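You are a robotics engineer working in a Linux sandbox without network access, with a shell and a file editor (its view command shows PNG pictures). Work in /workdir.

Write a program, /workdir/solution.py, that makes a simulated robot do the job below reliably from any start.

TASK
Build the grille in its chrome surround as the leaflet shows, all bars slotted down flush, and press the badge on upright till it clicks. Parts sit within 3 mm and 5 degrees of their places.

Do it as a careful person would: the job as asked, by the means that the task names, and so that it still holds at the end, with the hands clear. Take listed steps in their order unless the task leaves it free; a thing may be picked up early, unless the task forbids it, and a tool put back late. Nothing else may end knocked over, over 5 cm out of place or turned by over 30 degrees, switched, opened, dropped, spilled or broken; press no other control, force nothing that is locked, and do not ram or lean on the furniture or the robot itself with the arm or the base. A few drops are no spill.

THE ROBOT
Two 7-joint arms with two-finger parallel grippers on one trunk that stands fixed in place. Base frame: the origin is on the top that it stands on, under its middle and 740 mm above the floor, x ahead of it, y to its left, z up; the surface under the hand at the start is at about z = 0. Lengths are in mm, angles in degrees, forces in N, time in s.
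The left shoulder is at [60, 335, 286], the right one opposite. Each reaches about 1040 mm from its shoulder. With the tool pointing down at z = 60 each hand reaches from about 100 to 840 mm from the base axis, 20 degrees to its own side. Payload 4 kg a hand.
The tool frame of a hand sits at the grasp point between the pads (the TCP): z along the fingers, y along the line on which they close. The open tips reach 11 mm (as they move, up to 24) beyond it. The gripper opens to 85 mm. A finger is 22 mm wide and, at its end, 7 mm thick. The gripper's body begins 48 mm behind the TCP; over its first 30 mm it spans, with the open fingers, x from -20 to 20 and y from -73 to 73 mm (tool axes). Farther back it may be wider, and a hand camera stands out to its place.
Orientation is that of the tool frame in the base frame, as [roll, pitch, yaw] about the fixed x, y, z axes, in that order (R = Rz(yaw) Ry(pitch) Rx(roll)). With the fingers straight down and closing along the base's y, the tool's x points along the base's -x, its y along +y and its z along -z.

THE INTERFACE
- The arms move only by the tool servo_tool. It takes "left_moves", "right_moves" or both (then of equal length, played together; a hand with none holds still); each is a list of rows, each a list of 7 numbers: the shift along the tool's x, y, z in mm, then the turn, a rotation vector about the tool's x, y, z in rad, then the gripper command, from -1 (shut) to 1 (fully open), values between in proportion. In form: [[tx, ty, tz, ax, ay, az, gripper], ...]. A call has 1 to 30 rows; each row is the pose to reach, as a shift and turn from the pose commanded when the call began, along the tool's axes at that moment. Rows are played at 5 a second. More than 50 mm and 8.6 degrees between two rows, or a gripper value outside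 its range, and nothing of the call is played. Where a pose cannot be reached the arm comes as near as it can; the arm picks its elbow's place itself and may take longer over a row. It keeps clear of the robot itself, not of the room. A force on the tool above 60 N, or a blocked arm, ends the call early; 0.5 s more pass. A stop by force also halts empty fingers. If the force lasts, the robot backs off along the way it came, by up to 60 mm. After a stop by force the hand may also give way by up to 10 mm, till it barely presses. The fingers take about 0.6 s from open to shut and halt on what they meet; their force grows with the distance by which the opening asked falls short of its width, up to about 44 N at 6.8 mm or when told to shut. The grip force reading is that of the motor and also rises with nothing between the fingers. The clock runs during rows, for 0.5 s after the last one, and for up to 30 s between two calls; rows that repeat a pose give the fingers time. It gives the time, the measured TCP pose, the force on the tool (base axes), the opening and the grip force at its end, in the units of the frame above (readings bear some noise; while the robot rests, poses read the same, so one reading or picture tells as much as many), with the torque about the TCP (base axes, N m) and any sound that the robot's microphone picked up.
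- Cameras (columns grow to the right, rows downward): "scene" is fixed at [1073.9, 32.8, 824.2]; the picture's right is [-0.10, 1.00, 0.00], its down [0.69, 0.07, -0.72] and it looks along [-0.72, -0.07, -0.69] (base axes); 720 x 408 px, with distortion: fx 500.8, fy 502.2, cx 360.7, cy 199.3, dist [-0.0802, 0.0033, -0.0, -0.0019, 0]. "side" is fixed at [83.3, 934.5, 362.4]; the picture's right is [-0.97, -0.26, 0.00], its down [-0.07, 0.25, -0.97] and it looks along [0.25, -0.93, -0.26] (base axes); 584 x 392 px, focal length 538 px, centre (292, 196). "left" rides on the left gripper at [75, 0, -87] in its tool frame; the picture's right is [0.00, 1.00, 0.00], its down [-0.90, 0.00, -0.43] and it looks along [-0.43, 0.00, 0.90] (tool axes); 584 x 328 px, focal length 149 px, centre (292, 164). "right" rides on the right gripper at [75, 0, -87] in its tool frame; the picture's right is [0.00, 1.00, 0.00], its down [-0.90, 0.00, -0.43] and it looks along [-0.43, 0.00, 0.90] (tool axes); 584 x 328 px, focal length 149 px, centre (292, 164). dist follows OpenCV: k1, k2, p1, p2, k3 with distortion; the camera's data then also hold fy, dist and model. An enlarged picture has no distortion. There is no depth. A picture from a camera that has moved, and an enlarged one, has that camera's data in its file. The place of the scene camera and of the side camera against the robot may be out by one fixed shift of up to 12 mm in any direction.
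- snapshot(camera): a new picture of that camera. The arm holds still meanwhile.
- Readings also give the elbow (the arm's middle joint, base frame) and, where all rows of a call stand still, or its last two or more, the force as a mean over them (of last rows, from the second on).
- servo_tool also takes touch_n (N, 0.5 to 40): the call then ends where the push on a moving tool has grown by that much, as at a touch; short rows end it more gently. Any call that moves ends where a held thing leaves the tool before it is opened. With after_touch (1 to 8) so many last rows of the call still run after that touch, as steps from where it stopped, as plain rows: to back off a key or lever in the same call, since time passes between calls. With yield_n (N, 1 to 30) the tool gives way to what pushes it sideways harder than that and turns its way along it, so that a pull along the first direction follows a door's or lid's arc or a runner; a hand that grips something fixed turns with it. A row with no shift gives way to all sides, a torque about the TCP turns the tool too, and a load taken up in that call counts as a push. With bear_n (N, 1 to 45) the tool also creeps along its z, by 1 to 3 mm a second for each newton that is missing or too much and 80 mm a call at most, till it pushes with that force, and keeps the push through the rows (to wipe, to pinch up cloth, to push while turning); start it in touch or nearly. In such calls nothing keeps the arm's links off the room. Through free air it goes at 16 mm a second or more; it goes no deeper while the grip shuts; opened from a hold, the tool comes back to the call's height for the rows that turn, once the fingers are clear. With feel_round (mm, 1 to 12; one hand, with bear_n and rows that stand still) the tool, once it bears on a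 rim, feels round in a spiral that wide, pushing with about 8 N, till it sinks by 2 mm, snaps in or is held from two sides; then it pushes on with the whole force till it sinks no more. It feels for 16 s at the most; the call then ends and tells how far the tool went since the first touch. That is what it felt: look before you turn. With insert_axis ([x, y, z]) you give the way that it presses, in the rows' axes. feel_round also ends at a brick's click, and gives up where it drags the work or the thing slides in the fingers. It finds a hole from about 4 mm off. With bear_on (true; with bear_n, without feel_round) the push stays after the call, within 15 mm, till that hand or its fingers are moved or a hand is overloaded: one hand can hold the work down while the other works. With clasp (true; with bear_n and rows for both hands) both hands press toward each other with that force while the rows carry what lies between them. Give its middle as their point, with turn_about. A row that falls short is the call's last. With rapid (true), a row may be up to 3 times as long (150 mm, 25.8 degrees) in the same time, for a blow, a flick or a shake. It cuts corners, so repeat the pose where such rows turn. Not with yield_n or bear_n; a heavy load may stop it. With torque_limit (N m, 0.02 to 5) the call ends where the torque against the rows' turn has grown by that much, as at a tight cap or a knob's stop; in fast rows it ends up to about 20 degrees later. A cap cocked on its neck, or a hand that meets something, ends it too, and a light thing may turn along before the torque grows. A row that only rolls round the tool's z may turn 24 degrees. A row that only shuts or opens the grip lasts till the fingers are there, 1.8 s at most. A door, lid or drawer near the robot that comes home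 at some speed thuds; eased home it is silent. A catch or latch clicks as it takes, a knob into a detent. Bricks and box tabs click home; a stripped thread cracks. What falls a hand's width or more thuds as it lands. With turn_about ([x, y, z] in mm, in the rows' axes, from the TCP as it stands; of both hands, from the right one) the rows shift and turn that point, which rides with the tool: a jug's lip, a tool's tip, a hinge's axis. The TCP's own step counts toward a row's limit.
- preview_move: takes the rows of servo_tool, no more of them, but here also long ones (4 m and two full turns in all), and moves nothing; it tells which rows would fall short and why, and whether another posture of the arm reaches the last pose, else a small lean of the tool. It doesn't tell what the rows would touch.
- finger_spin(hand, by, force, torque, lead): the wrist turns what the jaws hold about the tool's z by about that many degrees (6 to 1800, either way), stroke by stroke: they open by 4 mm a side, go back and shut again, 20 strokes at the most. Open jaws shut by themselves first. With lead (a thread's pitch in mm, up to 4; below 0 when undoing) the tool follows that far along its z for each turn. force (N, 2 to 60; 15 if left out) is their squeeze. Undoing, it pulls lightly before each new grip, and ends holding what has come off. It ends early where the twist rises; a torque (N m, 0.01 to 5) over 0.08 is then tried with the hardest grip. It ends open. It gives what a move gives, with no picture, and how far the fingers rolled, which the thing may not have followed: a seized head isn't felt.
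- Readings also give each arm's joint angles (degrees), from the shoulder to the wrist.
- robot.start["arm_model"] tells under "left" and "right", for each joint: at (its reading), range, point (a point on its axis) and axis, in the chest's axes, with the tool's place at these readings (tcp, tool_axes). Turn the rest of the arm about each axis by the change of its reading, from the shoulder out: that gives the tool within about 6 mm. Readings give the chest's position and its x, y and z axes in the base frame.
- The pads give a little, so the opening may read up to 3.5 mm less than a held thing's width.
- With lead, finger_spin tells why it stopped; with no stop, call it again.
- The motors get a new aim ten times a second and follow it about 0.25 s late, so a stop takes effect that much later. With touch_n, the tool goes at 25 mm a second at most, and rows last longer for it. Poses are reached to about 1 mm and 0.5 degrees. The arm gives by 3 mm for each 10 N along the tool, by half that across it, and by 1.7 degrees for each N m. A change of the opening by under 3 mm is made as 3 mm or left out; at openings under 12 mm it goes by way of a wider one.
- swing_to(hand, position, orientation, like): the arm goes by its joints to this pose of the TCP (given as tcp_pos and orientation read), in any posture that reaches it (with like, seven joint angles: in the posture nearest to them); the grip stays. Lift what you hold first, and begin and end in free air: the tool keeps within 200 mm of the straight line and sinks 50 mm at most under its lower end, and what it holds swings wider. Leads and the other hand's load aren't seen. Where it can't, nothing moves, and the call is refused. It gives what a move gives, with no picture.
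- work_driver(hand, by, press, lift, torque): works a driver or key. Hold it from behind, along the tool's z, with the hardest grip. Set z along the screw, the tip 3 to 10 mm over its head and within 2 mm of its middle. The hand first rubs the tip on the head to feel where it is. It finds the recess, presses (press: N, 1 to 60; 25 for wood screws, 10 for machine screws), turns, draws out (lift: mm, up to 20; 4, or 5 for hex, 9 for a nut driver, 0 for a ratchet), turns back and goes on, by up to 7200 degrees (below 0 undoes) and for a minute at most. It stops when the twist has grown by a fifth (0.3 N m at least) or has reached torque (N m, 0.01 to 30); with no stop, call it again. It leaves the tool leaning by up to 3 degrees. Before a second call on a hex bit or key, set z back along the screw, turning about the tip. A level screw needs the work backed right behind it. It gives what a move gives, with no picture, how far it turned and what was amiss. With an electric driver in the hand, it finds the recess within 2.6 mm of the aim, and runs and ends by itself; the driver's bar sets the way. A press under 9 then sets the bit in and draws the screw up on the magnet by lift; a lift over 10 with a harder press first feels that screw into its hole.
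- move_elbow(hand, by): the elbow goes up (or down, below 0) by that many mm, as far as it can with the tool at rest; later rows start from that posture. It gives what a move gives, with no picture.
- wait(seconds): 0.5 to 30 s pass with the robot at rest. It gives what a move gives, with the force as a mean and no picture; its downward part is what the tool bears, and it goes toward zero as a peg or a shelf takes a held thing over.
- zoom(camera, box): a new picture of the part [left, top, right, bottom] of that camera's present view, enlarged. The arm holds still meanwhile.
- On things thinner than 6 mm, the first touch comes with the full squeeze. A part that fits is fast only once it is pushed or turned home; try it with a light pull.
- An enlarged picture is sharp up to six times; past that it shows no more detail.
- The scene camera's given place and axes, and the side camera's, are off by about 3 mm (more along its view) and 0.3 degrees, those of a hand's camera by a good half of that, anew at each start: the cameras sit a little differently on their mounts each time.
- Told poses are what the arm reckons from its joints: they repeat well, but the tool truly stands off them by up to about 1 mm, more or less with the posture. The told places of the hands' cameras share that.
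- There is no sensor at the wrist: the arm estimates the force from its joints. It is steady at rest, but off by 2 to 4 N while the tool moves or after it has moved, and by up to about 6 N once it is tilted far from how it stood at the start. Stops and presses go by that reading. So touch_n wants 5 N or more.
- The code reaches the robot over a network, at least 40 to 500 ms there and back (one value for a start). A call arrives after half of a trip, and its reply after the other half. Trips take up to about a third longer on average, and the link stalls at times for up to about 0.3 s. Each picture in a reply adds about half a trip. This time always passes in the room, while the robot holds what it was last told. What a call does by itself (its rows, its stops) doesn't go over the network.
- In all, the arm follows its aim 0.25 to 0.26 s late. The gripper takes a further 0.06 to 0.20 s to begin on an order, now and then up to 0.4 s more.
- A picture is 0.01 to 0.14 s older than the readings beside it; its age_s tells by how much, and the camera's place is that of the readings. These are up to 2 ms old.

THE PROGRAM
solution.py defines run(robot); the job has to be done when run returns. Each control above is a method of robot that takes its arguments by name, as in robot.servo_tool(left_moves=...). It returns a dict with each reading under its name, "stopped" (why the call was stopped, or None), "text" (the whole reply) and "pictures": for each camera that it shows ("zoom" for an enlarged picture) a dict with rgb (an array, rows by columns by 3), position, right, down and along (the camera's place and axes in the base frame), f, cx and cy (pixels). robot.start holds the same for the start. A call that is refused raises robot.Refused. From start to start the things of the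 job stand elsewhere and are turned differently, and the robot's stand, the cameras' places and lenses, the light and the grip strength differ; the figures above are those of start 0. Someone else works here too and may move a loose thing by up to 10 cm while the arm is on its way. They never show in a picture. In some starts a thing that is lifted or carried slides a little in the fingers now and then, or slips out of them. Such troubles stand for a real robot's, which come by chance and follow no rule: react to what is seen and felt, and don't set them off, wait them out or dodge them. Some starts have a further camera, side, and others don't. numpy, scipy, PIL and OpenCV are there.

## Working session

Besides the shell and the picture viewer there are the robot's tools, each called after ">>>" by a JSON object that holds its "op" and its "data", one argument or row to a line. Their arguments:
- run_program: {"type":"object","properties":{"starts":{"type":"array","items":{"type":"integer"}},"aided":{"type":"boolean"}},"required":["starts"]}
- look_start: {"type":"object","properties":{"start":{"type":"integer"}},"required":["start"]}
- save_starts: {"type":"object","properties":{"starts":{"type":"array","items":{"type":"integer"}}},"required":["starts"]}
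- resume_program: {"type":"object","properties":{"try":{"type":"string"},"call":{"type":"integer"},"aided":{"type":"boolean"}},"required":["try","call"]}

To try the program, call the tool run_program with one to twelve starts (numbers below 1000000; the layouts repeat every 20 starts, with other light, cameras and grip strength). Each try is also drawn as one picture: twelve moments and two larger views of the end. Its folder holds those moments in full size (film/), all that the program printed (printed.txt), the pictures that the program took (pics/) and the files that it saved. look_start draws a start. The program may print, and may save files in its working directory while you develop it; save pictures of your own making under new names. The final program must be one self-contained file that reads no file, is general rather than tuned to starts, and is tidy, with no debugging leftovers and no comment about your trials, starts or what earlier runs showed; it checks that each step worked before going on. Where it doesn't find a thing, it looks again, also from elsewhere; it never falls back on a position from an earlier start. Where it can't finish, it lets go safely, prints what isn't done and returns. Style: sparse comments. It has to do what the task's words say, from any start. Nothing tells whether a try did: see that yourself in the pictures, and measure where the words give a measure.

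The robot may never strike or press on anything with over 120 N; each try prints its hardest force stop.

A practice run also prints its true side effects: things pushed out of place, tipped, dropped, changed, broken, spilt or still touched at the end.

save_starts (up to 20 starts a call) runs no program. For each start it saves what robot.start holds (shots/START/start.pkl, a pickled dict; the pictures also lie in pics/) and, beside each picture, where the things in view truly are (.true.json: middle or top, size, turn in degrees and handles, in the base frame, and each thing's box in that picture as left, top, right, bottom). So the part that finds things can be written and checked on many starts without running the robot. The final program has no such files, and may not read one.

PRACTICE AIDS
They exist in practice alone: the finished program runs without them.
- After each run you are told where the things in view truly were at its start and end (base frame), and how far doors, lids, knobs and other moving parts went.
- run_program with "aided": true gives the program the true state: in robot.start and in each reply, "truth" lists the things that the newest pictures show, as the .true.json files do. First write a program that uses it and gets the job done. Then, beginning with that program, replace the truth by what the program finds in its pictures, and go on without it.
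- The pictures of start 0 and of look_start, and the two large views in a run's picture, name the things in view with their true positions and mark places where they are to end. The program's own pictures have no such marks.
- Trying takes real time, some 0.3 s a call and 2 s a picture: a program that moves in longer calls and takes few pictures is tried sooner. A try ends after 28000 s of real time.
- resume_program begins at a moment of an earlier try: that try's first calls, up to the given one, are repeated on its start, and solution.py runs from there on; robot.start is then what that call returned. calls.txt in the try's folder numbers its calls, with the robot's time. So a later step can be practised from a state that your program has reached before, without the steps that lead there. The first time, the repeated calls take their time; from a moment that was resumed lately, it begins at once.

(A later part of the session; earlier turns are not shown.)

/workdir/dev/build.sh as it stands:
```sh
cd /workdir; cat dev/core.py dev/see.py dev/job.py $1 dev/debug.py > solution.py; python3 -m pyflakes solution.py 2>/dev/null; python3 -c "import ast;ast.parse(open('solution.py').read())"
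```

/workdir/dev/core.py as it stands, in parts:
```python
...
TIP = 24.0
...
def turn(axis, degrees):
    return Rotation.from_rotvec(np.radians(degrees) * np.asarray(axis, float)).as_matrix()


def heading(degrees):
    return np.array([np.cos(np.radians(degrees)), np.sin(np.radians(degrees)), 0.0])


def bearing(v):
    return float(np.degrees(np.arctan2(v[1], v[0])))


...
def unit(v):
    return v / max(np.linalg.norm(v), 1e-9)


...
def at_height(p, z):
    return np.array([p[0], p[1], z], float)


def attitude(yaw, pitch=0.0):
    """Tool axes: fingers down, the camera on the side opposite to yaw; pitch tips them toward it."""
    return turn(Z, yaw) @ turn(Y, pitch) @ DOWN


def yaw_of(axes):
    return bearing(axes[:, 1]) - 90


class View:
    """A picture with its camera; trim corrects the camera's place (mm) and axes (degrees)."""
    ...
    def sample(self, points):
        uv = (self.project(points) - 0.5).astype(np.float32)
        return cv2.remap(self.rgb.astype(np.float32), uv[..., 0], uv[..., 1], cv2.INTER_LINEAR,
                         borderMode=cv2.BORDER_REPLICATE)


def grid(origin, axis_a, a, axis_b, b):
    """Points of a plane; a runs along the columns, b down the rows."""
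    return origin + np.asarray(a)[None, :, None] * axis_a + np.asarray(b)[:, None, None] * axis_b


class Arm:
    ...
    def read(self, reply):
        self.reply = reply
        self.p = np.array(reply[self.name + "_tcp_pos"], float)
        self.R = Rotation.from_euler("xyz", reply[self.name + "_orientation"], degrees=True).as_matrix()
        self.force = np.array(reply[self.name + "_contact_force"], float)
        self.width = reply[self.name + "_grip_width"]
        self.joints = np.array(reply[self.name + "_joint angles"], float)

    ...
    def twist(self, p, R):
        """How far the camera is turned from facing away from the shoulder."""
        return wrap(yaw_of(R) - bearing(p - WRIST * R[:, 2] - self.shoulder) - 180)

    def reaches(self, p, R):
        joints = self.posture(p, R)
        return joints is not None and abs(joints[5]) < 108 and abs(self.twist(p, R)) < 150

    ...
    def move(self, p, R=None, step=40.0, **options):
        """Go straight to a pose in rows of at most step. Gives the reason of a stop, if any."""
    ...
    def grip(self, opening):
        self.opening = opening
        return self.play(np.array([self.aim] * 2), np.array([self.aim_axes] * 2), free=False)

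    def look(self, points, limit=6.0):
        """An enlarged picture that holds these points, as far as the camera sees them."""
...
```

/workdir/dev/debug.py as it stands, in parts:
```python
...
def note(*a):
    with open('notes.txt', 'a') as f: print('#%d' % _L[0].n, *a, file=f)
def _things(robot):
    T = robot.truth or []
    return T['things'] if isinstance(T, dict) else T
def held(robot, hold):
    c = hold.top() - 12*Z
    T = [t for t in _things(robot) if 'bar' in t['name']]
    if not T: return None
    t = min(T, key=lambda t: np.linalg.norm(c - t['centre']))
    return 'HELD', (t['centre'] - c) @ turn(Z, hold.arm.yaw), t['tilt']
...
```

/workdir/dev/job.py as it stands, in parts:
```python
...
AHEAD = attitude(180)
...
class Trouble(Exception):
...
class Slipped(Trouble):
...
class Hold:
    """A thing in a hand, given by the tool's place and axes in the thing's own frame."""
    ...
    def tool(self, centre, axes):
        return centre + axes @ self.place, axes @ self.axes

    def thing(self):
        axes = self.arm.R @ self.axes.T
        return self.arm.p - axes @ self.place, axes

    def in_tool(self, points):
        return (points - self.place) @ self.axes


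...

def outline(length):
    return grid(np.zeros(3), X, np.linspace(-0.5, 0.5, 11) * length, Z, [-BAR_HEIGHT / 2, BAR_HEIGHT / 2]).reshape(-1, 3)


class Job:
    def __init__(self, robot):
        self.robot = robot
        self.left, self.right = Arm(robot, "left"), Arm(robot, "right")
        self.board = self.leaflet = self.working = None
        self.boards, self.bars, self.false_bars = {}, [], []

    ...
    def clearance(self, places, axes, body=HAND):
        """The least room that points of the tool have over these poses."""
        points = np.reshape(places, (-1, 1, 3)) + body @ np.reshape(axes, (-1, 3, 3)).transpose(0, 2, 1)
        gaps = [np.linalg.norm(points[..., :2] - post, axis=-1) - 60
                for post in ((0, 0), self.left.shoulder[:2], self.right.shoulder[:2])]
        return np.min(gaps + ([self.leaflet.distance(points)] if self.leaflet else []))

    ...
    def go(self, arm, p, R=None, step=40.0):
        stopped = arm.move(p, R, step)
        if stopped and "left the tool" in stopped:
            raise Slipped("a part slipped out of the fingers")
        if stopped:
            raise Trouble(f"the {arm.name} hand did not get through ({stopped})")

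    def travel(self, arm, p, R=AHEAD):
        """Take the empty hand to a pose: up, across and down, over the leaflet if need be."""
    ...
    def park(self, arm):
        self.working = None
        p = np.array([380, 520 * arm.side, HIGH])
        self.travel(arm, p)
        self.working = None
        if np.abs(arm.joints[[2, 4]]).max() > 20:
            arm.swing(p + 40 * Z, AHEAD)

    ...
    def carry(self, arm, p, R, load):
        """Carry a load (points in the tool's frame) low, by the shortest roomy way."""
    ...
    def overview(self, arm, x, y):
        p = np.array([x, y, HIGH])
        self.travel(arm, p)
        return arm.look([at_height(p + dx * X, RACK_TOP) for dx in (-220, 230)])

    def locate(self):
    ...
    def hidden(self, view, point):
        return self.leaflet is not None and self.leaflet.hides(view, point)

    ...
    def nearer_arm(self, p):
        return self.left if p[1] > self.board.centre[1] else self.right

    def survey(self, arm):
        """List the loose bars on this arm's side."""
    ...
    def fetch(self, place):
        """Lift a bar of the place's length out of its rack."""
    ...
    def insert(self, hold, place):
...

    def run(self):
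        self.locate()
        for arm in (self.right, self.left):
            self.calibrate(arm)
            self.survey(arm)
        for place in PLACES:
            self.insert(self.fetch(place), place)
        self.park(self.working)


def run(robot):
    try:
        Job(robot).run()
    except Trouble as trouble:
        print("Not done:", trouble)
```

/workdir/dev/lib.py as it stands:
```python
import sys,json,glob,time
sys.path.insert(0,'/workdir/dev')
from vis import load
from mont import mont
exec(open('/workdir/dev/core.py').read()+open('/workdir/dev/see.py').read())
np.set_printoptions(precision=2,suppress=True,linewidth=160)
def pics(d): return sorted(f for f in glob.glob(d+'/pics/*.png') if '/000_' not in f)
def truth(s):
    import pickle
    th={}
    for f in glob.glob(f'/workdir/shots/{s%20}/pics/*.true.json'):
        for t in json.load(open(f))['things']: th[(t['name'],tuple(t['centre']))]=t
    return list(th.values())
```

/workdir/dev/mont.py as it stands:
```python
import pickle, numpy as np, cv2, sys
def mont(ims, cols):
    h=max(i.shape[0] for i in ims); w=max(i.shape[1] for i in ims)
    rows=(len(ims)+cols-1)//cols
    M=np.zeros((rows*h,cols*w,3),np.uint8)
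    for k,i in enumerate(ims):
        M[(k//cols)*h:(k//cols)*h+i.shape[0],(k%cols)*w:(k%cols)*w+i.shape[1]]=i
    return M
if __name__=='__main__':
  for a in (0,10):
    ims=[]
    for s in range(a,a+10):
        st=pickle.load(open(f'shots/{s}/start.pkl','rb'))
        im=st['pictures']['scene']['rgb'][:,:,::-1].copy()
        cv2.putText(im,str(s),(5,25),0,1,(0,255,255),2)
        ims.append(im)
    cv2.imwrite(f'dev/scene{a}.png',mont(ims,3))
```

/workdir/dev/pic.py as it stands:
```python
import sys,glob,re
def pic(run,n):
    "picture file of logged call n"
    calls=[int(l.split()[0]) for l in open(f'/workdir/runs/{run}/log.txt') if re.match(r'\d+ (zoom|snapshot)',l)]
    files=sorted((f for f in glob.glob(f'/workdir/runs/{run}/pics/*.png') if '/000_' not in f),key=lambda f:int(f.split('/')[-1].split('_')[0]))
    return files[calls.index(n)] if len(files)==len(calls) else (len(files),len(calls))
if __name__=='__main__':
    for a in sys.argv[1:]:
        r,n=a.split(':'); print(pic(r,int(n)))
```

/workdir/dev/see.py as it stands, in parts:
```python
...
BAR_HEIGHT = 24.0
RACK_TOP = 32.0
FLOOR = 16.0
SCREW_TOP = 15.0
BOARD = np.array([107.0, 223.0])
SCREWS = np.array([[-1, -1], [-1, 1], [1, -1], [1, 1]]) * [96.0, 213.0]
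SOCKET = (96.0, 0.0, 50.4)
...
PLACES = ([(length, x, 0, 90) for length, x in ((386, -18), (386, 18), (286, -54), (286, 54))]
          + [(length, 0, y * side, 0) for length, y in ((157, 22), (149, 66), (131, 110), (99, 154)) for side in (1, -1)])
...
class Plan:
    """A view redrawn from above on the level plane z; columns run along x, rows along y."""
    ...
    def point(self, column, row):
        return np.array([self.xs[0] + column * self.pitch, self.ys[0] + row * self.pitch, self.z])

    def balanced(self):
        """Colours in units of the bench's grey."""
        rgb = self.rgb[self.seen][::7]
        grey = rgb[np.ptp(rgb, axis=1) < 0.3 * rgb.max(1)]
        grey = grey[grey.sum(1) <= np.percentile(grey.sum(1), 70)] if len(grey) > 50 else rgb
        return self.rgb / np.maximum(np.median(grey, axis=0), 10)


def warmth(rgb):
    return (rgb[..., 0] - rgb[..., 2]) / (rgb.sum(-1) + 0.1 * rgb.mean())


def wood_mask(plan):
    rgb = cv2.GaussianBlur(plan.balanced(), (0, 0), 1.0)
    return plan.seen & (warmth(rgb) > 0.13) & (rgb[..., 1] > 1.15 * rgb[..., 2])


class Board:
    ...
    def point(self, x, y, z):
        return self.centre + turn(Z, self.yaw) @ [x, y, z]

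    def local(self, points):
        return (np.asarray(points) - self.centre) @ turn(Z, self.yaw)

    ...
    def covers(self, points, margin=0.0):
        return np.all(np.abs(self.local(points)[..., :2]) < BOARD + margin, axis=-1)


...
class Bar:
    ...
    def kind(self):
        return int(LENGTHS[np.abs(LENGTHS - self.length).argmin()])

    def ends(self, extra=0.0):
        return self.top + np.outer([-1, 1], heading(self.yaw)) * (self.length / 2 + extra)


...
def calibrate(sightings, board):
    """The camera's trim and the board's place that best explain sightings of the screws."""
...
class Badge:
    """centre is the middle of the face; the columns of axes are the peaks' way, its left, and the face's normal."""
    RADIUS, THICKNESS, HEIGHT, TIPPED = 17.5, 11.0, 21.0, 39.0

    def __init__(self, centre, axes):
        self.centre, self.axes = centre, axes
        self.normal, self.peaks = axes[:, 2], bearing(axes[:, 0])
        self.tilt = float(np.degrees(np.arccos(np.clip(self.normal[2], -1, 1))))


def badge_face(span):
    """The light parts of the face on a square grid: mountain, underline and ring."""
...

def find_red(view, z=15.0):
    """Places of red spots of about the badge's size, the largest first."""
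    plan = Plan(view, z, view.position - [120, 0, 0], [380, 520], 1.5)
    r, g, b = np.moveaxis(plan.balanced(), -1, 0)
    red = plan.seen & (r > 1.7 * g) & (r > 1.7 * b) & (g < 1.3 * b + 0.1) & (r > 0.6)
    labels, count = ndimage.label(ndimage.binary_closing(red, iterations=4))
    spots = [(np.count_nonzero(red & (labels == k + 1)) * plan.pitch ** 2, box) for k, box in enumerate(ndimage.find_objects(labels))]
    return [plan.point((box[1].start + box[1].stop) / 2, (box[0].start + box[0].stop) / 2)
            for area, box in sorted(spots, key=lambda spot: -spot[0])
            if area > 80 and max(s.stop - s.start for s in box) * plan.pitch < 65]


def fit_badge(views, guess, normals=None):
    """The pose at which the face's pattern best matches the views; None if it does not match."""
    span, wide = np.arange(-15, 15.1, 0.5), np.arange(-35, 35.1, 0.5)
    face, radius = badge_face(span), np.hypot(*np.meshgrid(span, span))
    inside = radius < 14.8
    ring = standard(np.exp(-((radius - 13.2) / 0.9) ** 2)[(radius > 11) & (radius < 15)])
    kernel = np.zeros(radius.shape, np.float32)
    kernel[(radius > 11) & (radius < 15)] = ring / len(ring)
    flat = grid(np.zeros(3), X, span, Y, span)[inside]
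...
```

View /tmp/a.png

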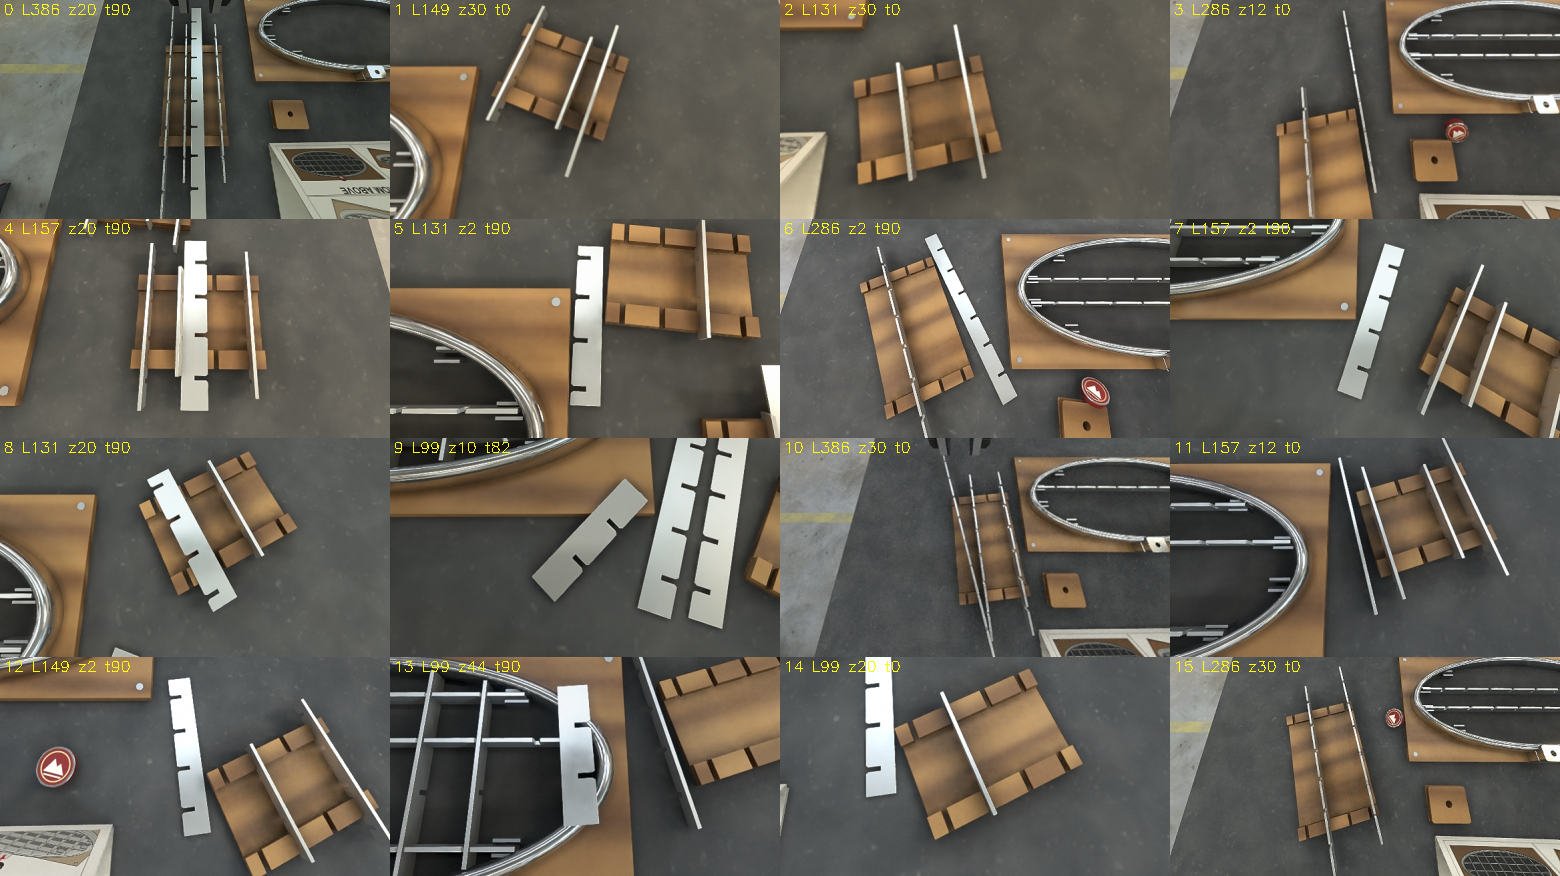

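View /tmp/b.png

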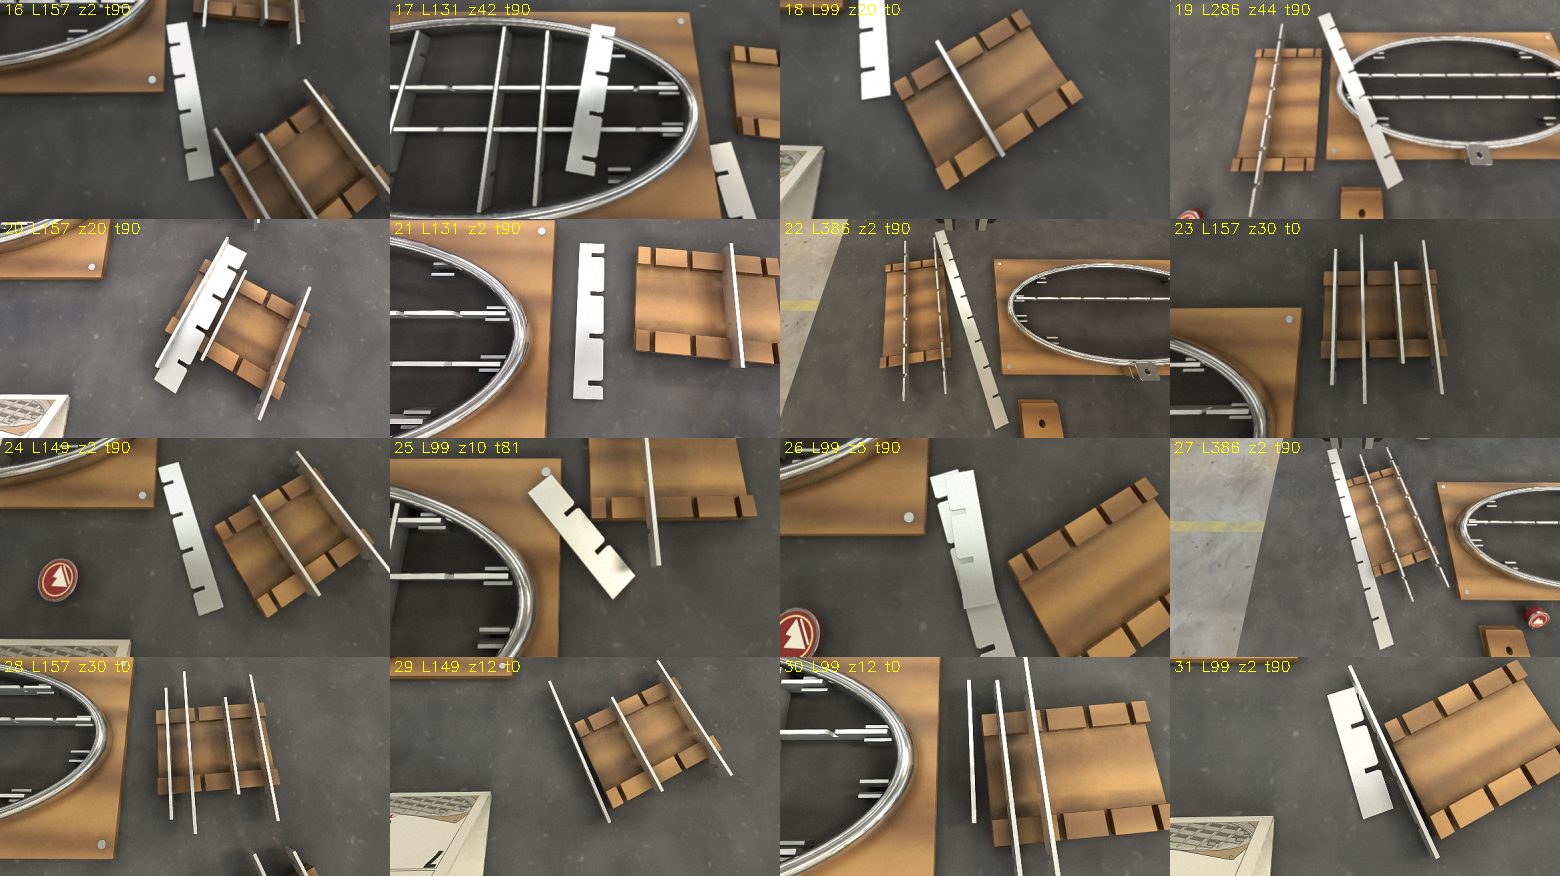

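```bash
cd /workdir; cp -r dev dev_bak1; python3 - <<'E'
import re
s=open('dev/see.py').read()
s=s.replace('''RADIUS, THICKNESS, HEIGHT, TIPPED = 17.5, 11.0, 21.0, 39.0''','''RADIUS, THICKNESS, HEIGHT, TIPPED = 17.5, 11.5, 21.0, 39.0''')
old=s[s.index('def find_red'):s.index('def fit_badge')]
new='''def red_mask(plan):
    r, g, b = np.moveaxis(plan.balanced(), -1, 0)
    return plan.seen & (r > 1.7 * g) & (r > 1.7 * b) & (g < 1.3 * b + 0.1) & (r > 0.6)


def find_red(view, z=15.0):
    """Places of red spots of about the badge's size, the largest first."""
    plan = Plan(view, z, view.position - [120, 0, 0], [380, 520], 1.5)
    red = red_mask(plan)
    labels, count = ndimage.label(ndimage.binary_closing(red, iterations=4))
    spots = [(np.count_nonzero(red & (labels == k + 1)) * plan.pitch ** 2, box) for k, box in enumerate(ndimage.find_objects(labels))]
    return [plan.point((box[1].start + box[1].stop) / 2, (box[0].start + box[0].stop) / 2)
            for area, box in sorted(spots, key=lambda spot: -spot[0])
            if area > 80 and max(s.stop - s.start for s in box) * plan.pitch < 75]


def triangulate(views, points):
    """Where the lines of sight from the views through the points meet."""
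    sights = [unit(point - view.position) for view, point in zip(views, points)]
    across = [np.eye(3) - np.outer(sight, sight) for sight in sights]
    return np.linalg.solve(sum(across), sum(m @ view.position for m, view in zip(across, views)))


def bare_bench(view):
    """Points of the bench, and how far each is from anything that is not bare bench."""
    plan = Plan(view, 0.0, view.position - [20, 0, 0], [260, 360], 2.0)
    rgb = cv2.GaussianBlur(plan.balanced(), (0, 0), 1.0)
    bare = plan.seen & (np.abs(warmth(rgb)) < 0.09) & (rgb.max(-1) < 1.6)
    return plan, ndimage.distance_transform_edt(np.pad(bare, 1))[1:-1, 1:-1] * plan.pitch


'''
s=s.replace(old,new)
open('dev/see.py','w').write(s)

s=open('dev/job.py').read()
old=s[s.index('    def run(self):'):s.index('def run(robot):')]
new='''    # Odd holds and setting down

    def clutter(self, view, near):
        """Points on the tops of the things round a place."""
        plan = Plan(view, 12.0, near, 240, 2.0)
        x, y, _ = np.moveaxis(np.abs(self.board.local(plan.points)), -1, 0)
        ring = (np.hypot(x / OVAL[0], y / OVAL[1]) > 1) & (np.hypot(x / (OVAL[0] + 12), y / (OVAL[1] + 12)) < 1)
        socket = np.abs(plan.points - self.board.point(*SOCKET))[..., :2].max(-1) < 16
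        tops = np.select([socket, ring, self.board.covers(plan.points), self.board.covers(plan.points, 4), wood_mask(plan)],
                         [SOCKET[2], 42.0, SCREW_TOP, 0.0, COMB_TOP], 0.0)
        lines = [np.linspace(*bar.ends(), bar.kind() // 2) for bar in self.bars + self.seated]
        return np.vstack([np.column_stack([plan.points[tops > 0][:, :2], tops[tops > 0]])] + lines)

    def roomy(self, arm, p, R, margin=20.0):
        """Can the hand come to this pose along its own axis?"""
        poses = [p, p - 50 * R[:, 2]]
        return all(arm.reaches(q, R) for q in poses) and self.clearance(poses, [R, R]) > margin

    def bare_spots(self, arm, near, length, room):
        """Places (centre, yaw) with this much bare bench round a line of that length, the nearest first."""
        plan, free = bare_bench(self.overview(arm, near[0] - 55, near[1]))
        free[self.board.covers(plan.points, room)] = 0
        for bar in self.bars:
            s, t, _ = np.moveaxis(np.abs((plan.points - bar.top) @ turn(Z, bar.yaw)), -1, 0)
            free[(s < bar.length / 2 + room) & (t < room)] = 0
        free[plan.points[..., 0] < 170] = 0
        centres, spots = plan.points[::5, ::5][free[::5, ::5] > room], []
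        for yaw in range(0, 180, 15) if length else [0]:
            lines = centres[:, None] + np.linspace(-0.5, 0.5, 21)[:, None] * length * heading(yaw)
            index = ((lines - plan.point(0, 0))[..., 1::-1] / plan.pitch).transpose(2, 0, 1)
            spots += [(centre, yaw) for centre in centres[ndimage.map_coordinates(free, index, order=0).min(1) > room]]
        return sorted(spots, key=lambda spot: np.linalg.norm(spot[0] - near))

    def lower(self, arm, p, step=2.0, force=10.0):
        """Go toward a pose until the tool touches; did it?"""
        stopped = arm.move(p, step=step, touch_n=force, free=False)
        if stopped and "left the tool" in stopped:
            raise Slipped("a part slipped out of the fingers")
        return bool(stopped)

    def set_down(self, hold, centre, axes, load, opening):
        """Stand the held thing on the bench and let go of it."""
        arm = hold.arm
        p, R = hold.tool(centre, axes)
        self.carry(arm, p + 60 * Z, R, hold.in_tool(load))
        self.go(arm, p + 12 * Z, R, step=10)
        self.lower(arm, p - 8 * Z, step=1.5, force=8)
        note("set down", arm.p - p, arm.force)
        arm.grip(opening)
        self.go(arm, arm.aim - 45 * R[:, 2], step=10)

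    # The badge

    def measure_badge(self, arm, spot):
        views = []
        for dx, dy in ((-75, 0), (-110, -80), (-110, 80)):
            p = spot + [dx, dy, 115]
            while self.clearance(p, AHEAD) < 25 or not arm.reaches(p, AHEAD):
                p = p + 10 * unit(self.board.point(0, 0, 250) - p)
            self.travel(arm, p)
            views.append(arm.look(spot + np.vstack([np.eye(3), -np.eye(3)]) * 45))
            spots = find_red(views[-1], spot[2])
            if not spots:
                views.pop()
            else:
                views[-1].spot = spots[0]
        if len(views) < 2:
            return None, None
        badge = fit_badge(views, triangulate(views, [view.spot for view in views]))
        note("badge", badge and (badge.centre, round(badge.tilt, 1), round(badge.peaks, 1), round(bearing(badge.normal)), round(badge.error, 2)), true_badge(self.robot))
        return badge, views[0]

    def find_badge(self, near=None):
        stations = [self.board.point(x, y, 0) for x, y in ((110, 0), (110, -230), (110, 230), (-80, -300), (-80, 300), (-80, 0))]
        for station in stations if near is None else [near - 55 * X] + stations:
            view = self.overview(self.nearer_arm(station + Y * -30), max(station[0], 280), station[1])
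            for spot in find_red(view):
                if not self.hidden(view, spot):
                    arm = self.nearer_arm(spot)
                    badge, close = self.measure_badge(arm, spot)
                    if badge:
                        return arm, badge, close
        raise Trouble("the badge was not found")

    def socket(self, arm):
        """Face centre and axes of the badge when it is on."""
        board = self.boards[arm]
        return board.point(*SOCKET) + Badge.THICKNESS * Z, turn(Z, board.yaw)

    def badge_hold(self, arm, badge, clutter):
        """The best hold on the rim, and whether the badge can go straight on with it."""
        if badge.tilt < 12:
            leans = [(attitude(yaw), 0.0) for yaw in range(0, 360, 10)]
        else:
            hinge = unit(np.cross(Z, badge.normal))
            leans = [(turn(hinge, share * badge.tilt) @ attitude(bearing(hinge) + side), (1 - share) * badge.tilt)
                     for side in (-90, 90) for share in (1.0, 0.75, 0.5, 0.25)]
        options = []
        for R, skew in leans:
            for depth in (10.5, 8.0, 6.0):
                p = badge.centre - badge.normal * Badge.THICKNESS / 2 + R[:, 2] * (depth - Badge.THICKNESS / 2 - tip(35))
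                room = finger_room(p, R, 46, clutter)
                if room > 0 and self.roomy(arm, p, R):
                    hold = Hold(arm, (p - badge.centre) @ badge.axes, badge.axes.T @ R)
                    final = hold.tool(*self.socket(arm))
                    direct = skew < 1 and depth > 7 and self.roomy(arm, *final)
                    strain = max(abs(arm.twist(*pose)) for pose in ((p, R), final)[:1 + direct])
                    options.append((3 * min(room, 4) + 6 * direct + depth - 0.2 * abs(skew - 15) - strain / 50, hold, direct))
        return max(options, key=lambda option: option[0])[1:] if options else (None, False)

    def held_badge(self, hold):
        """The hold as the hand's camera sees it."""
        arm = hold.arm
        centre, axes = hold.thing()
        badge = fit_badge([arm.look(centre + np.vstack([np.eye(3), -np.eye(3)]) * 25)], centre, [axes[:, 2]])
        note("held", badge and ((badge.centre - centre) @ arm.R, np.degrees(Rotation.from_matrix(badge.axes @ axes.T).as_rotvec()) @ arm.R, round(badge.error, 2)), centre, true_badge(self.robot))
        return Hold(arm, (arm.p - badge.centre) @ badge.axes, badge.axes.T @ arm.R) if badge else hold

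    def fit_badge(self):
        near = None
        for _ in range(8):
            arm, badge, view = self.find_badge(near)
            near = badge.centre
            hold, direct = self.badge_hold(arm, badge, self.clutter(view, badge.centre))
            note("hold", hold and (arm.name, hold.place, round(yaw_of(badge.axes @ hold.axes)), direct))
            if hold is None:
                raise Trouble("no hold")
            spots = [] if direct else self.bare_spots(arm, at_height(badge.centre, 0) - 20 * X, 0, 50)
            p, R = hold.tool(badge.centre, badge.axes)
            arm.grip(46)
            self.travel(arm, p - 45 * R[:, 2], R)
            self.go(arm, p - 22 * R[:, 2], step=10)
            if self.lower(arm, p, step=4):
                note("blocked", arm.p - p)
                self.go(arm, p - 45 * R[:, 2], step=10)
                continue
            arm.grip(0)
            note("grip", arm.width, arm.force)
            self.go(arm, arm.aim + (95 - badge.centre[2]) * Z, step=10)
            hold = self.held_badge(hold)
            load = np.array([[0, 0, -Badge.HEIGHT]])
            if not direct:
                level = Rotation.align_vectors([Z], [hold.thing()[1][:, 2]])[0].as_matrix() @ hold.thing()[1]
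                near, axes = next((centre + Badge.HEIGHT * Z, turn(Z, yaw) @ level) for centre, _ in spots for yaw in (0, 45, -45, 90, -90, 180)
                                  if self.roomy(arm, *hold.tool(centre + Badge.HEIGHT * Z, turn(Z, yaw) @ level), 40))
                self.set_down(hold, near, axes, load, 50)
                continue
            centre, axes = self.socket(arm)
            self.carry(arm, *hold.tool(centre + 30 * Z, axes), hold.in_tool(load))
            hold = self.held_badge(hold)
            p, R = hold.tool(centre, axes)
            self.go(arm, p + 16 * Z, R, step=5)
            for force in (8, 20, 35):
                self.lower(arm, p - 12 * Z, step=1, force=force if force == 8 else 14)
                note("press", arm.p - p, arm.force, arm.reply["text"].split("\\n")[-1][:100])
            arm.grip(50)
            self.go(arm, p + 60 * Z, step=10)
            self.measure_badge(arm, centre)
            return

    def run(self):
        self.locate()
        for arm in (self.right, self.left):
            self.calibrate(arm)
            self.survey(arm)
        for place in PLACES:
            self.insert(self.fetch(place), place)
        self.park(self.working)


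'''
s=s.replace(old,new)
s=s.replace("self.boards, self.bars, self.false_bars = {}, [], []","self.boards, self.bars, self.seated, self.false_bars = {}, [], [], []")
s=s.replace('''def outline(length):''','''def tip(opening):
    """How far the fingertips reach beyond the grasp point."""
    return float(np.interp(opening, [20, 35, 50, 85], [TIP, 23.0, 21.0, 11.0]))


def finger_room(p, R, opening, clutter):
    """How far the nearest point of the clutter stays from the open fingers and the space between them."""
    x, y, z = ((clutter - p) @ R).T
    beyond = z - tip(opening)
    return np.maximum.reduce([np.abs(x) - 11, np.abs(y) - opening / 2 - np.where(beyond > -6, 7, 14), 4 * beyond]).min(initial=20.0)


def outline(length):''')
open('dev/job.py','w').write(s)
s=open('dev/see.py').read()
s=s.replace("RACK_TOP = 32.0\n","RACK_TOP = 32.0\nCOMB_TOP = 18.0\n").replace("SCREWS =","OVAL = (80.0, 200.0)\nSCREWS =")
open('dev/see.py','w').write(s)
s=open('dev/debug.py').read()
s=s[:s.index('def held(')]+'''def true_badge(robot):
    return [(t['centre'], t['yaw'] + 90, t['tilt']) for t in _things(robot) if 'badge' in t['name'] and t['size'][0] < 40]
def true_bars(robot, L):
    return [(t['centre'], t['yaw'], t['tilt']) for t in _things(robot) if 'bar' in t['name'] and t['size'][0] == L]
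'''+s[s.index('def run(robot)'):]
open('dev/debug.py','w').write(s)
E
cat > dev/e5.py <<'E'

def run(robot):
    J = Job(robot); J.locate()
    for A in (J.right, J.left): J.calibrate(A); J.survey(A)
    try: J.fit_badge()
    except Trouble as t: print('TROUBLE', t)
E
sh dev/build.sh dev/e5.py
```

```text
(no output)
```

>>> {"op": "run_program", "data": {
  "starts": [0,1,3],
  "aided": true
}}

```text
start 0: the program ran to its end; ended at 188 s after 93 calls; force stops 0; side effects: none; picture: runs/012_start0/film.png
truly, at the start (base frame, mm): long grille bar middle [461.0, -306.0, 20.0], turned 0.0 degrees; long grille bar middle [461.0, -339.0, 20.0], turned 0.0 degrees; long grille bar middle [461.0, -372.0, 20.0], turned 0.0 degrees; long grille bar middle [461.0, -405.0, 20.0], turned 0.0 degrees; grille cross bar middle [257.0, 369.0, 20.0], turned -20.0 degrees; grille cross bar middle [246.0, 338.0, 20.0], turned -20.0 degrees; grille cross bar middle [234.0, 307.0, 20.0], turned -20.0 degrees; grille cross bar middle [223.0, 276.0, 20.0], turned -20.0 degrees; grille cross bar middle [522.0, 347.0, 20.0], turned 12.0 degrees; grille cross bar middle [528.0, 315.0, 20.0], turned 12.0 degrees; grille cross bar middle [535.0, 282.0, 20.0], turned 12.0 degrees; grille cross bar middle [542.0, 250.0, 20.0], turned 12.0 degrees; grille badge middle [497.0, 109.0, 11.0], turned -145.0 degrees; drilled block middle [505.0, -170.0, 9.0], turned -90.0 degrees; slotted block middle [461.0, -355.0, 9.0], turned 0.0 degrees; grille leaflet middle [646.0, -3.0, 133.0], turned -89.0 degrees
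truly, at the end (base frame, mm): long grille bar middle [461.0, -306.0, 20.0], turned 0.0 degrees; long grille bar middle [461.0, -339.0, 20.0], turned 0.0 degrees; long grille bar middle [461.0, -372.0, 20.0], turned 0.0 degrees; long grille bar middle [461.0, -405.0, 20.0], turned 0.0 degrees; grille cross bar middle [257.0, 369.0, 20.0], turned -20.0 degrees; grille cross bar middle [246.0, 338.0, 20.0], turned -20.0 degrees; grille cross bar middle [234.0, 307.0, 20.0], turned -20.0 degrees; grille cross bar middle [223.0, 276.0, 20.0], turned -20.0 degrees; grille cross bar middle [522.0, 347.0, 20.0], turned 12.0 degrees; grille cross bar middle [528.0, 315.0, 20.0], turned 12.0 degrees; grille cross bar middle [535.0, 282.0, 20.0], turned 12.0 degrees; grille cross bar middle [542.0, 250.0, 20.0], turned 12.0 degrees; grille badge middle [399.0, 287.0, 11.0], turned -145.0 degrees; slotted block middle [240.0, 323.0, 9.0], turned -20.0 degrees; slotted block middle [532.0, 299.0, 9.0], turned 12.0 degrees; slotted block middle [461.0, -355.0, 9.0], turned 0.0 degrees
TROUBLE no hold

start 1: the program ran to its end; ended at 140 s after 68 calls; force stops 0; side effects: none; picture: runs/012_start1/film.png
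truly, at the start (base frame, mm): long grille bar middle [307.0, -389.0, 20.0], turned 16.0 degrees; long grille bar middle [316.0, -420.0, 20.0], turned 16.0 degrees; long grille bar middle [324.0, -452.0, 20.0], turned 16.0 degrees; long grille bar middle [333.0, -484.0, 20.0], turned 16.0 degrees; grille cross bar middle [237.0, 349.0, 20.0], turned 7.0 degrees; grille cross bar middle [241.0, 316.0, 20.0], turned 7.0 degrees; grille cross bar middle [245.0, 283.0, 20.0], turned 7.0 degrees; grille cross bar middle [249.0, 250.0, 20.0], turned 7.0 degrees; grille cross bar middle [490.0, 329.0, 20.0], turned -27.0 degrees; grille cross bar middle [475.0, 300.0, 20.0], turned -27.0 degrees; grille cross bar middle [460.0, 271.0, 20.0], turned -27.0 degrees; grille cross bar middle [445.0, 241.0, 20.0], turned -27.0 degrees; grille badge middle [409.0, -3.0, 10.0], turned -107.0 degrees; grille leaflet middle [598.0, -28.0, 133.0], turned -90.0 degrees; drilled block middle [455.0, -220.0, 9.0], turned -90.0 degrees; slotted block middle [467.0, 285.0, 9.0], turned -27.0 degrees
truly, at the end (base frame, mm): long grille bar middle [307.0, -389.0, 20.0], turned 16.0 degrees; long grille bar middle [316.0, -420.0, 20.0], turned 16.0 degrees; long grille bar middle [324.0, -452.0, 20.0], turned 16.0 degrees; long grille bar middle [333.0, -484.0, 20.0], turned 16.0 degrees; grille cross bar middle [237.0, 349.0, 20.0], turned 7.0 degrees; grille cross bar middle [241.0, 316.0, 20.0], turned 7.0 degrees; grille cross bar middle [245.0, 283.0, 20.0], turned 7.0 degrees; grille cross bar middle [249.0, 250.0, 20.0], turned 7.0 degrees; grille cross bar middle [490.0, 329.0, 20.0], turned -27.0 degrees; grille cross bar middle [475.0, 300.0, 20.0], turned -27.0 degrees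; grille cross bar middle [460.0, 271.0, 20.0], turned -27.0 degrees; grille cross bar middle [445.0, 241.0, 20.0], turned -27.0 degrees; grille badge middle [409.0, -3.0, 10.0], turned -107.0 degrees; slotted block middle [243.0, 300.0, 9.0], turned 7.0 degrees; slotted block middle [467.0, 285.0, 9.0], turned -27.0 degrees; grille leaflet middle [598.0, -28.0, 133.0], turned -90.0 degrees
TROUBLE no hold

start 3: the program ran to its end; ended at 113 s after 68 calls; force stops 0; side effects: none; picture: runs/012_start3/film.png
truly, at the start (base frame, mm): long grille bar middle [532.0, -434.0, 20.0], turned 10.0 degrees; long grille bar middle [538.0, -466.0, 20.0], turned 10.0 degrees; long grille bar middle [544.0, -499.0, 20.0], turned 10.0 degrees; long grille bar middle [550.0, -531.0, 20.0], turned 10.0 degrees; grille cross bar middle [223.0, 222.0, 20.0], turned -6.0 degrees; grille cross bar middle [220.0, 189.0, 20.0], turned -6.0 degrees; grille cross bar middle [216.0, 156.0, 20.0], turned -6.0 degrees; grille cross bar middle [213.0, 123.0, 20.0], turned -6.0 degrees; grille cross bar middle [370.0, 289.0, 20.0], turned 0.0 degrees; grille cross bar middle [369.0, 256.0, 20.0], turned 0.0 degrees; grille cross bar middle [369.0, 223.0, 20.0], turned 0.0 degrees; grille cross bar middle [369.0, 190.0, 20.0], turned 0.0 degrees; grille badge middle [464.0, -279.0, 10.0], turned 114.0 degrees; grille leaflet middle [647.0, -136.0, 133.0], turned -91.0 degrees; slotted block middle [541.0, -482.0, 9.0], turned 10.0 degrees; drilled block middle [505.0, -320.0, 9.0], turned -90.0 degrees
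truly, at the end (base frame, mm): long grille bar middle [532.0, -434.0, 20.0], turned 10.0 degrees; long grille bar middle [538.0, -466.0, 20.0], turned 10.0 degrees; long grille bar middle [544.0, -499.0, 20.0], turned 10.0 degrees; long grille bar middle [550.0, -531.0, 20.0], turned 10.0 degrees; grille cross bar middle [223.0, 222.0, 20.0], turned -6.0 degrees; grille cross bar middle [220.0, 189.0, 20.0], turned -6.0 degrees; grille cross bar middle [216.0, 156.0, 20.0], turned -6.0 degrees; grille cross bar middle [213.0, 123.0, 20.0], turned -6.0 degrees; grille cross bar middle [370.0, 289.0, 20.0], turned 0.0 degrees; grille cross bar middle [369.0, 256.0, 20.0], turned 0.0 degrees; grille cross bar middle [369.0, 223.0, 20.0], turned 0.0 degrees; grille cross bar middle [369.0, 190.0, 20.0], turned 0.0 degrees; grille badge middle [464.0, -279.0, 10.0], turned 114.0 degrees; drilled block middle [505.0, -320.0, 9.0], turned -90.0 degrees; grille leaflet middle [647.0, -136.0, 133.0], turned -91.0 degrees; slotted block middle [541.0, -482.0, 9.0], turned 10.0 degrees
TROUBLE no hold
```

```bash
cd /workdir; for s in 0 1 3; do grep -v -E "cal|survey|leaflet" runs/012_start$s/notes.txt; done; sed -n '/^6[0-9] /p;/^7[0-9] /p' runs/012_start0/log.txt | cut -c1-220 | tail -14
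```

```text
#67 badge (array([498.37, 108.49,  22.79]), 2.9, -54.7, -19, np.float64(0.07)) [([497.0, 109.0, 11.0], -55.0, 0)]
#67 hold ('left', array([-0.93, -0.66, 16.97]), -210, False)
#76 grip 34.8 [-1.2 -0.1 -1.5]
#78 held (array([-2.18,  0.25,  2.64]), array([ 0.37,  1.69, -0.96]), np.float64(0.06)) [498.82 108.47  95.59] [([498.0, 109.0, 83.0], -55.0, 0)]
#81 set down [-0.13  0.46 -0.88] [-1.3 -0.7 -1.1]
#93 badge (array([399.89, 286.93,  22.5 ]), 2.2, -54.8, -17, np.float64(0.09)) [([399.0, 287.0, 11.0], -55.0, 0)]
#93 hold None
#68 badge (array([415.36,  -4.4 ,  19.94]), 39.8, -22.2, -8, np.float64(0.07)) [([409.0, -3.0, 10.0], -17.0, 39)]
#68 hold None
#68 badge (array([ 469.62, -280.06,   20.33]), 39.9, -141.7, -3, np.float64(0.1)) [([464.0, -279.0, 10.0], 204.0, 39)]
#68 hold None
66 servo 134.3 l p[388.1, 193.0, 130.4] o[179.9, 0.2, 0.3] F[-2.0, 0.7, -1.4] w85.2 g0.0 j[6, 23, -21, 118, 12, 42, -35]   
67 zoom left
68 servo 138.3 l p[387.9, 192.5, 325.5] o[179.9, 0.2, 0.2] F[-1.0, 0.2, -1.4] w85.2 g0.0 j[2, 8, -23, 95, 3, 78, -26]   
69 servo 140.5 l p[423.6, 108.5, 324.3] o[-179.8, 0.1, 0.0] F[-1.6, 0.2, 0.6] w85.2 g0.0 j[13, 18, -25, 83, 8, 80, -39]   
70 zoom left
71 servo 142.6 l p[423.5, 108.7, 324.4] o[-179.8, 0.1, 0.0] F[-1.6, 0.2, 0.5] w46.5 g0.0 j[13, 18, -25, 83, 8, 80, -39]   
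72 servo 145.2 l p[498.6, 108.1, 323.7] o[-179.9, 0.2, -29.9] F[-1.1, -0.2, -1.5] w46.5 g0.1 j[9, 28, -31, 70, 14, 86, -8]   
73 servo 148.1 l p[497.9, 108.9, 84.5] o[180.0, -0.2, -30.3] F[-0.3, -0.2, -0.7] w46.5 g0.0 j[11, 42, -26, 95, 23, 48, -16]   
74 servo 150.3 l p[498.9, 108.4, 62.1] o[180.0, -0.2, -30.3] F[-1.2, -1.1, -1.2] w46.5 g0.1 j[12, 44, -24, 95, 24, 46, -16]   
75 servo 152.3 l p[498.3, 108.7, 40.2] o[180.0, -0.2, -30.3] F[-1.5, 0.0, -1.9] w46.5 g0.1 j[12, 46, -23, 96, 25, 42, -17] {'touch_n': 10.0}  
76 servo 153.9 l p[498.2, 108.9, 40.1] o[180.0, -0.2, -30.3] F[-1.2, -0.1, -1.5] w34.8 g43.3 j[12, 46, -23, 96, 25, 42, -17]   
77 servo 157.1 l p[498.5, 108.6, 112.6] o[180.0, -0.2, -30.3] F[-0.1, -0.1, -1.8] w34.8 g43.9 j[10, 40, -26, 93, 21, 52, -14]   
78 zoom left
79 servo 161.1 l p[398.1, 286.4, 100.8] o[-179.6, -0.7, -30.3] F[-1.2, -0.4, -2.4] w34.8 g44.2 j[-15, 26, -29, 123, 22, 35, 1]   
```

```bash
cd /workdir; cat > dev/t13.py <<'E'
from lib import *
from pic import pic
ims=[]
for run,n in (('012_start0',63),('012_start0',65),('012_start0',67),('012_start0',78),('012_start1',64),('012_start3',64)):
    f=pic(run,n); v=View(load(f)); ims.append(v.rgb[::-1,::-1,::-1].copy())
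    if n in(63,64):
        sp=find_red(v)[0]; p=Plan(v,12,sp,[82,146],0.5); m=wood_mask(p); im=p.rgb.astype(np.uint8)[...,::-1].copy(); im[m]=im[m]//2+np.array([0,100,0],np.uint8); ims.append(np.ascontiguousarray(im.transpose(1,0,2)))
cv2.imwrite('/tmp/a.png',mont([cv2.resize(i,(438,246)) for i in ims],3))
E
cd dev; grep -n zoom ../runs/012_start1/log.txt | tail -4;  python3 t13.py
```

```text
86:60 zoom right
91:64 zoom left
94:66 zoom left
97:68 zoom left
```

View /tmp/a.png

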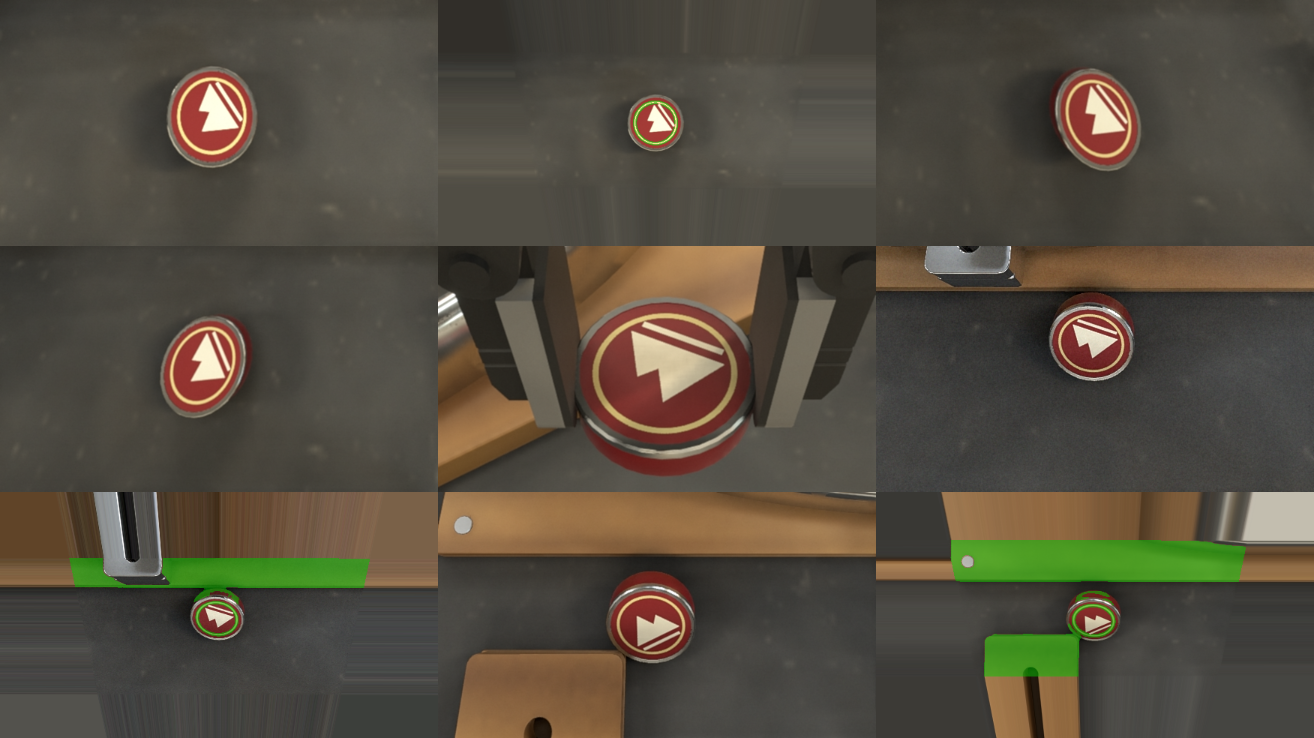

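```bash
cd /workdir/dev; cat > t14.py <<'E'
from lib import *
from pic import pic
import re
def trims(run):
    T={}
    for l in open(f'/workdir/runs/{run}/notes.txt'):
        if ' cal ' in l: T[l.split()[2]]=np.array(re.search(r'\[(.*?)\]',l).group(1).split(),float)
    return T
if __name__=='__main__':
  ims=[]
  for run,arm,ns in (('012_start0','left',(63,65,67)),('012_start0','left',(89,91,93)),('012_start1','left',(64,66,68)),('012_start3','right',(64,66,68))):
    vs=[View(load(pic(run,n)),trims(run)[arm]) for n in ns]
    g=triangulate(vs,[find_red(v)[0] for v in vs]); b=fit_badge(vs,g)
    print(g,b.centre,b.tilt,b.peaks)
    sp=np.arange(-19,19,0.1)
    for v in vs:
        im=v.sample(grid(b.centre,b.axes[:,0],sp,b.axes[:,1],sp)).astype(np.uint8)[...,::-1].copy()
        f=(badge_face(sp)>0.45).astype(np.uint8); cv2.drawContours(im,cv2.findContours(f,cv2.RETR_LIST,cv2.CHAIN_APPROX_NONE)[0],-1,(255,0,0),1)
        ims.append(im)
  cv2.imwrite('/tmp/a.png',mont(ims[:3]+ims[6:9],3))
E
python3 t14.py; grep -h badge ../shots/0/pics/*.true.json | head -0; python3 -c "
import json,glob
for f in glob.glob('/workdir/shots/0/pics/*scene.true.json'): print([t for t in json.load(open(f))['things'] if 'badge' in t['name']])"
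```

```text
[499.   109.27  18.29] [498.36 108.49  22.78] 2.8629288076353845 -54.70789988754038
[400.96 287.73  16.61] [399.89 286.93  22.5 ] 2.168770563209741 -54.7985400680845
[411.77  -3.03  18.03] [415.36  -4.41  19.94] 39.81570529059228 -22.197280885079362
[ 466.24 -279.31   16.94] [ 469.61 -280.04   20.32] 39.92243743728199 -141.65174992340366
[{'name': 'grille badge', 'centre': [497.0, 109.0, 11.0], 'size': [35.0, 35.0, 21.0], 'yaw': -145.0, 'tilt': 0, 'foot_top_z': [0.0, 21.0], 'box': [416, 285, 435, 302]}]
```

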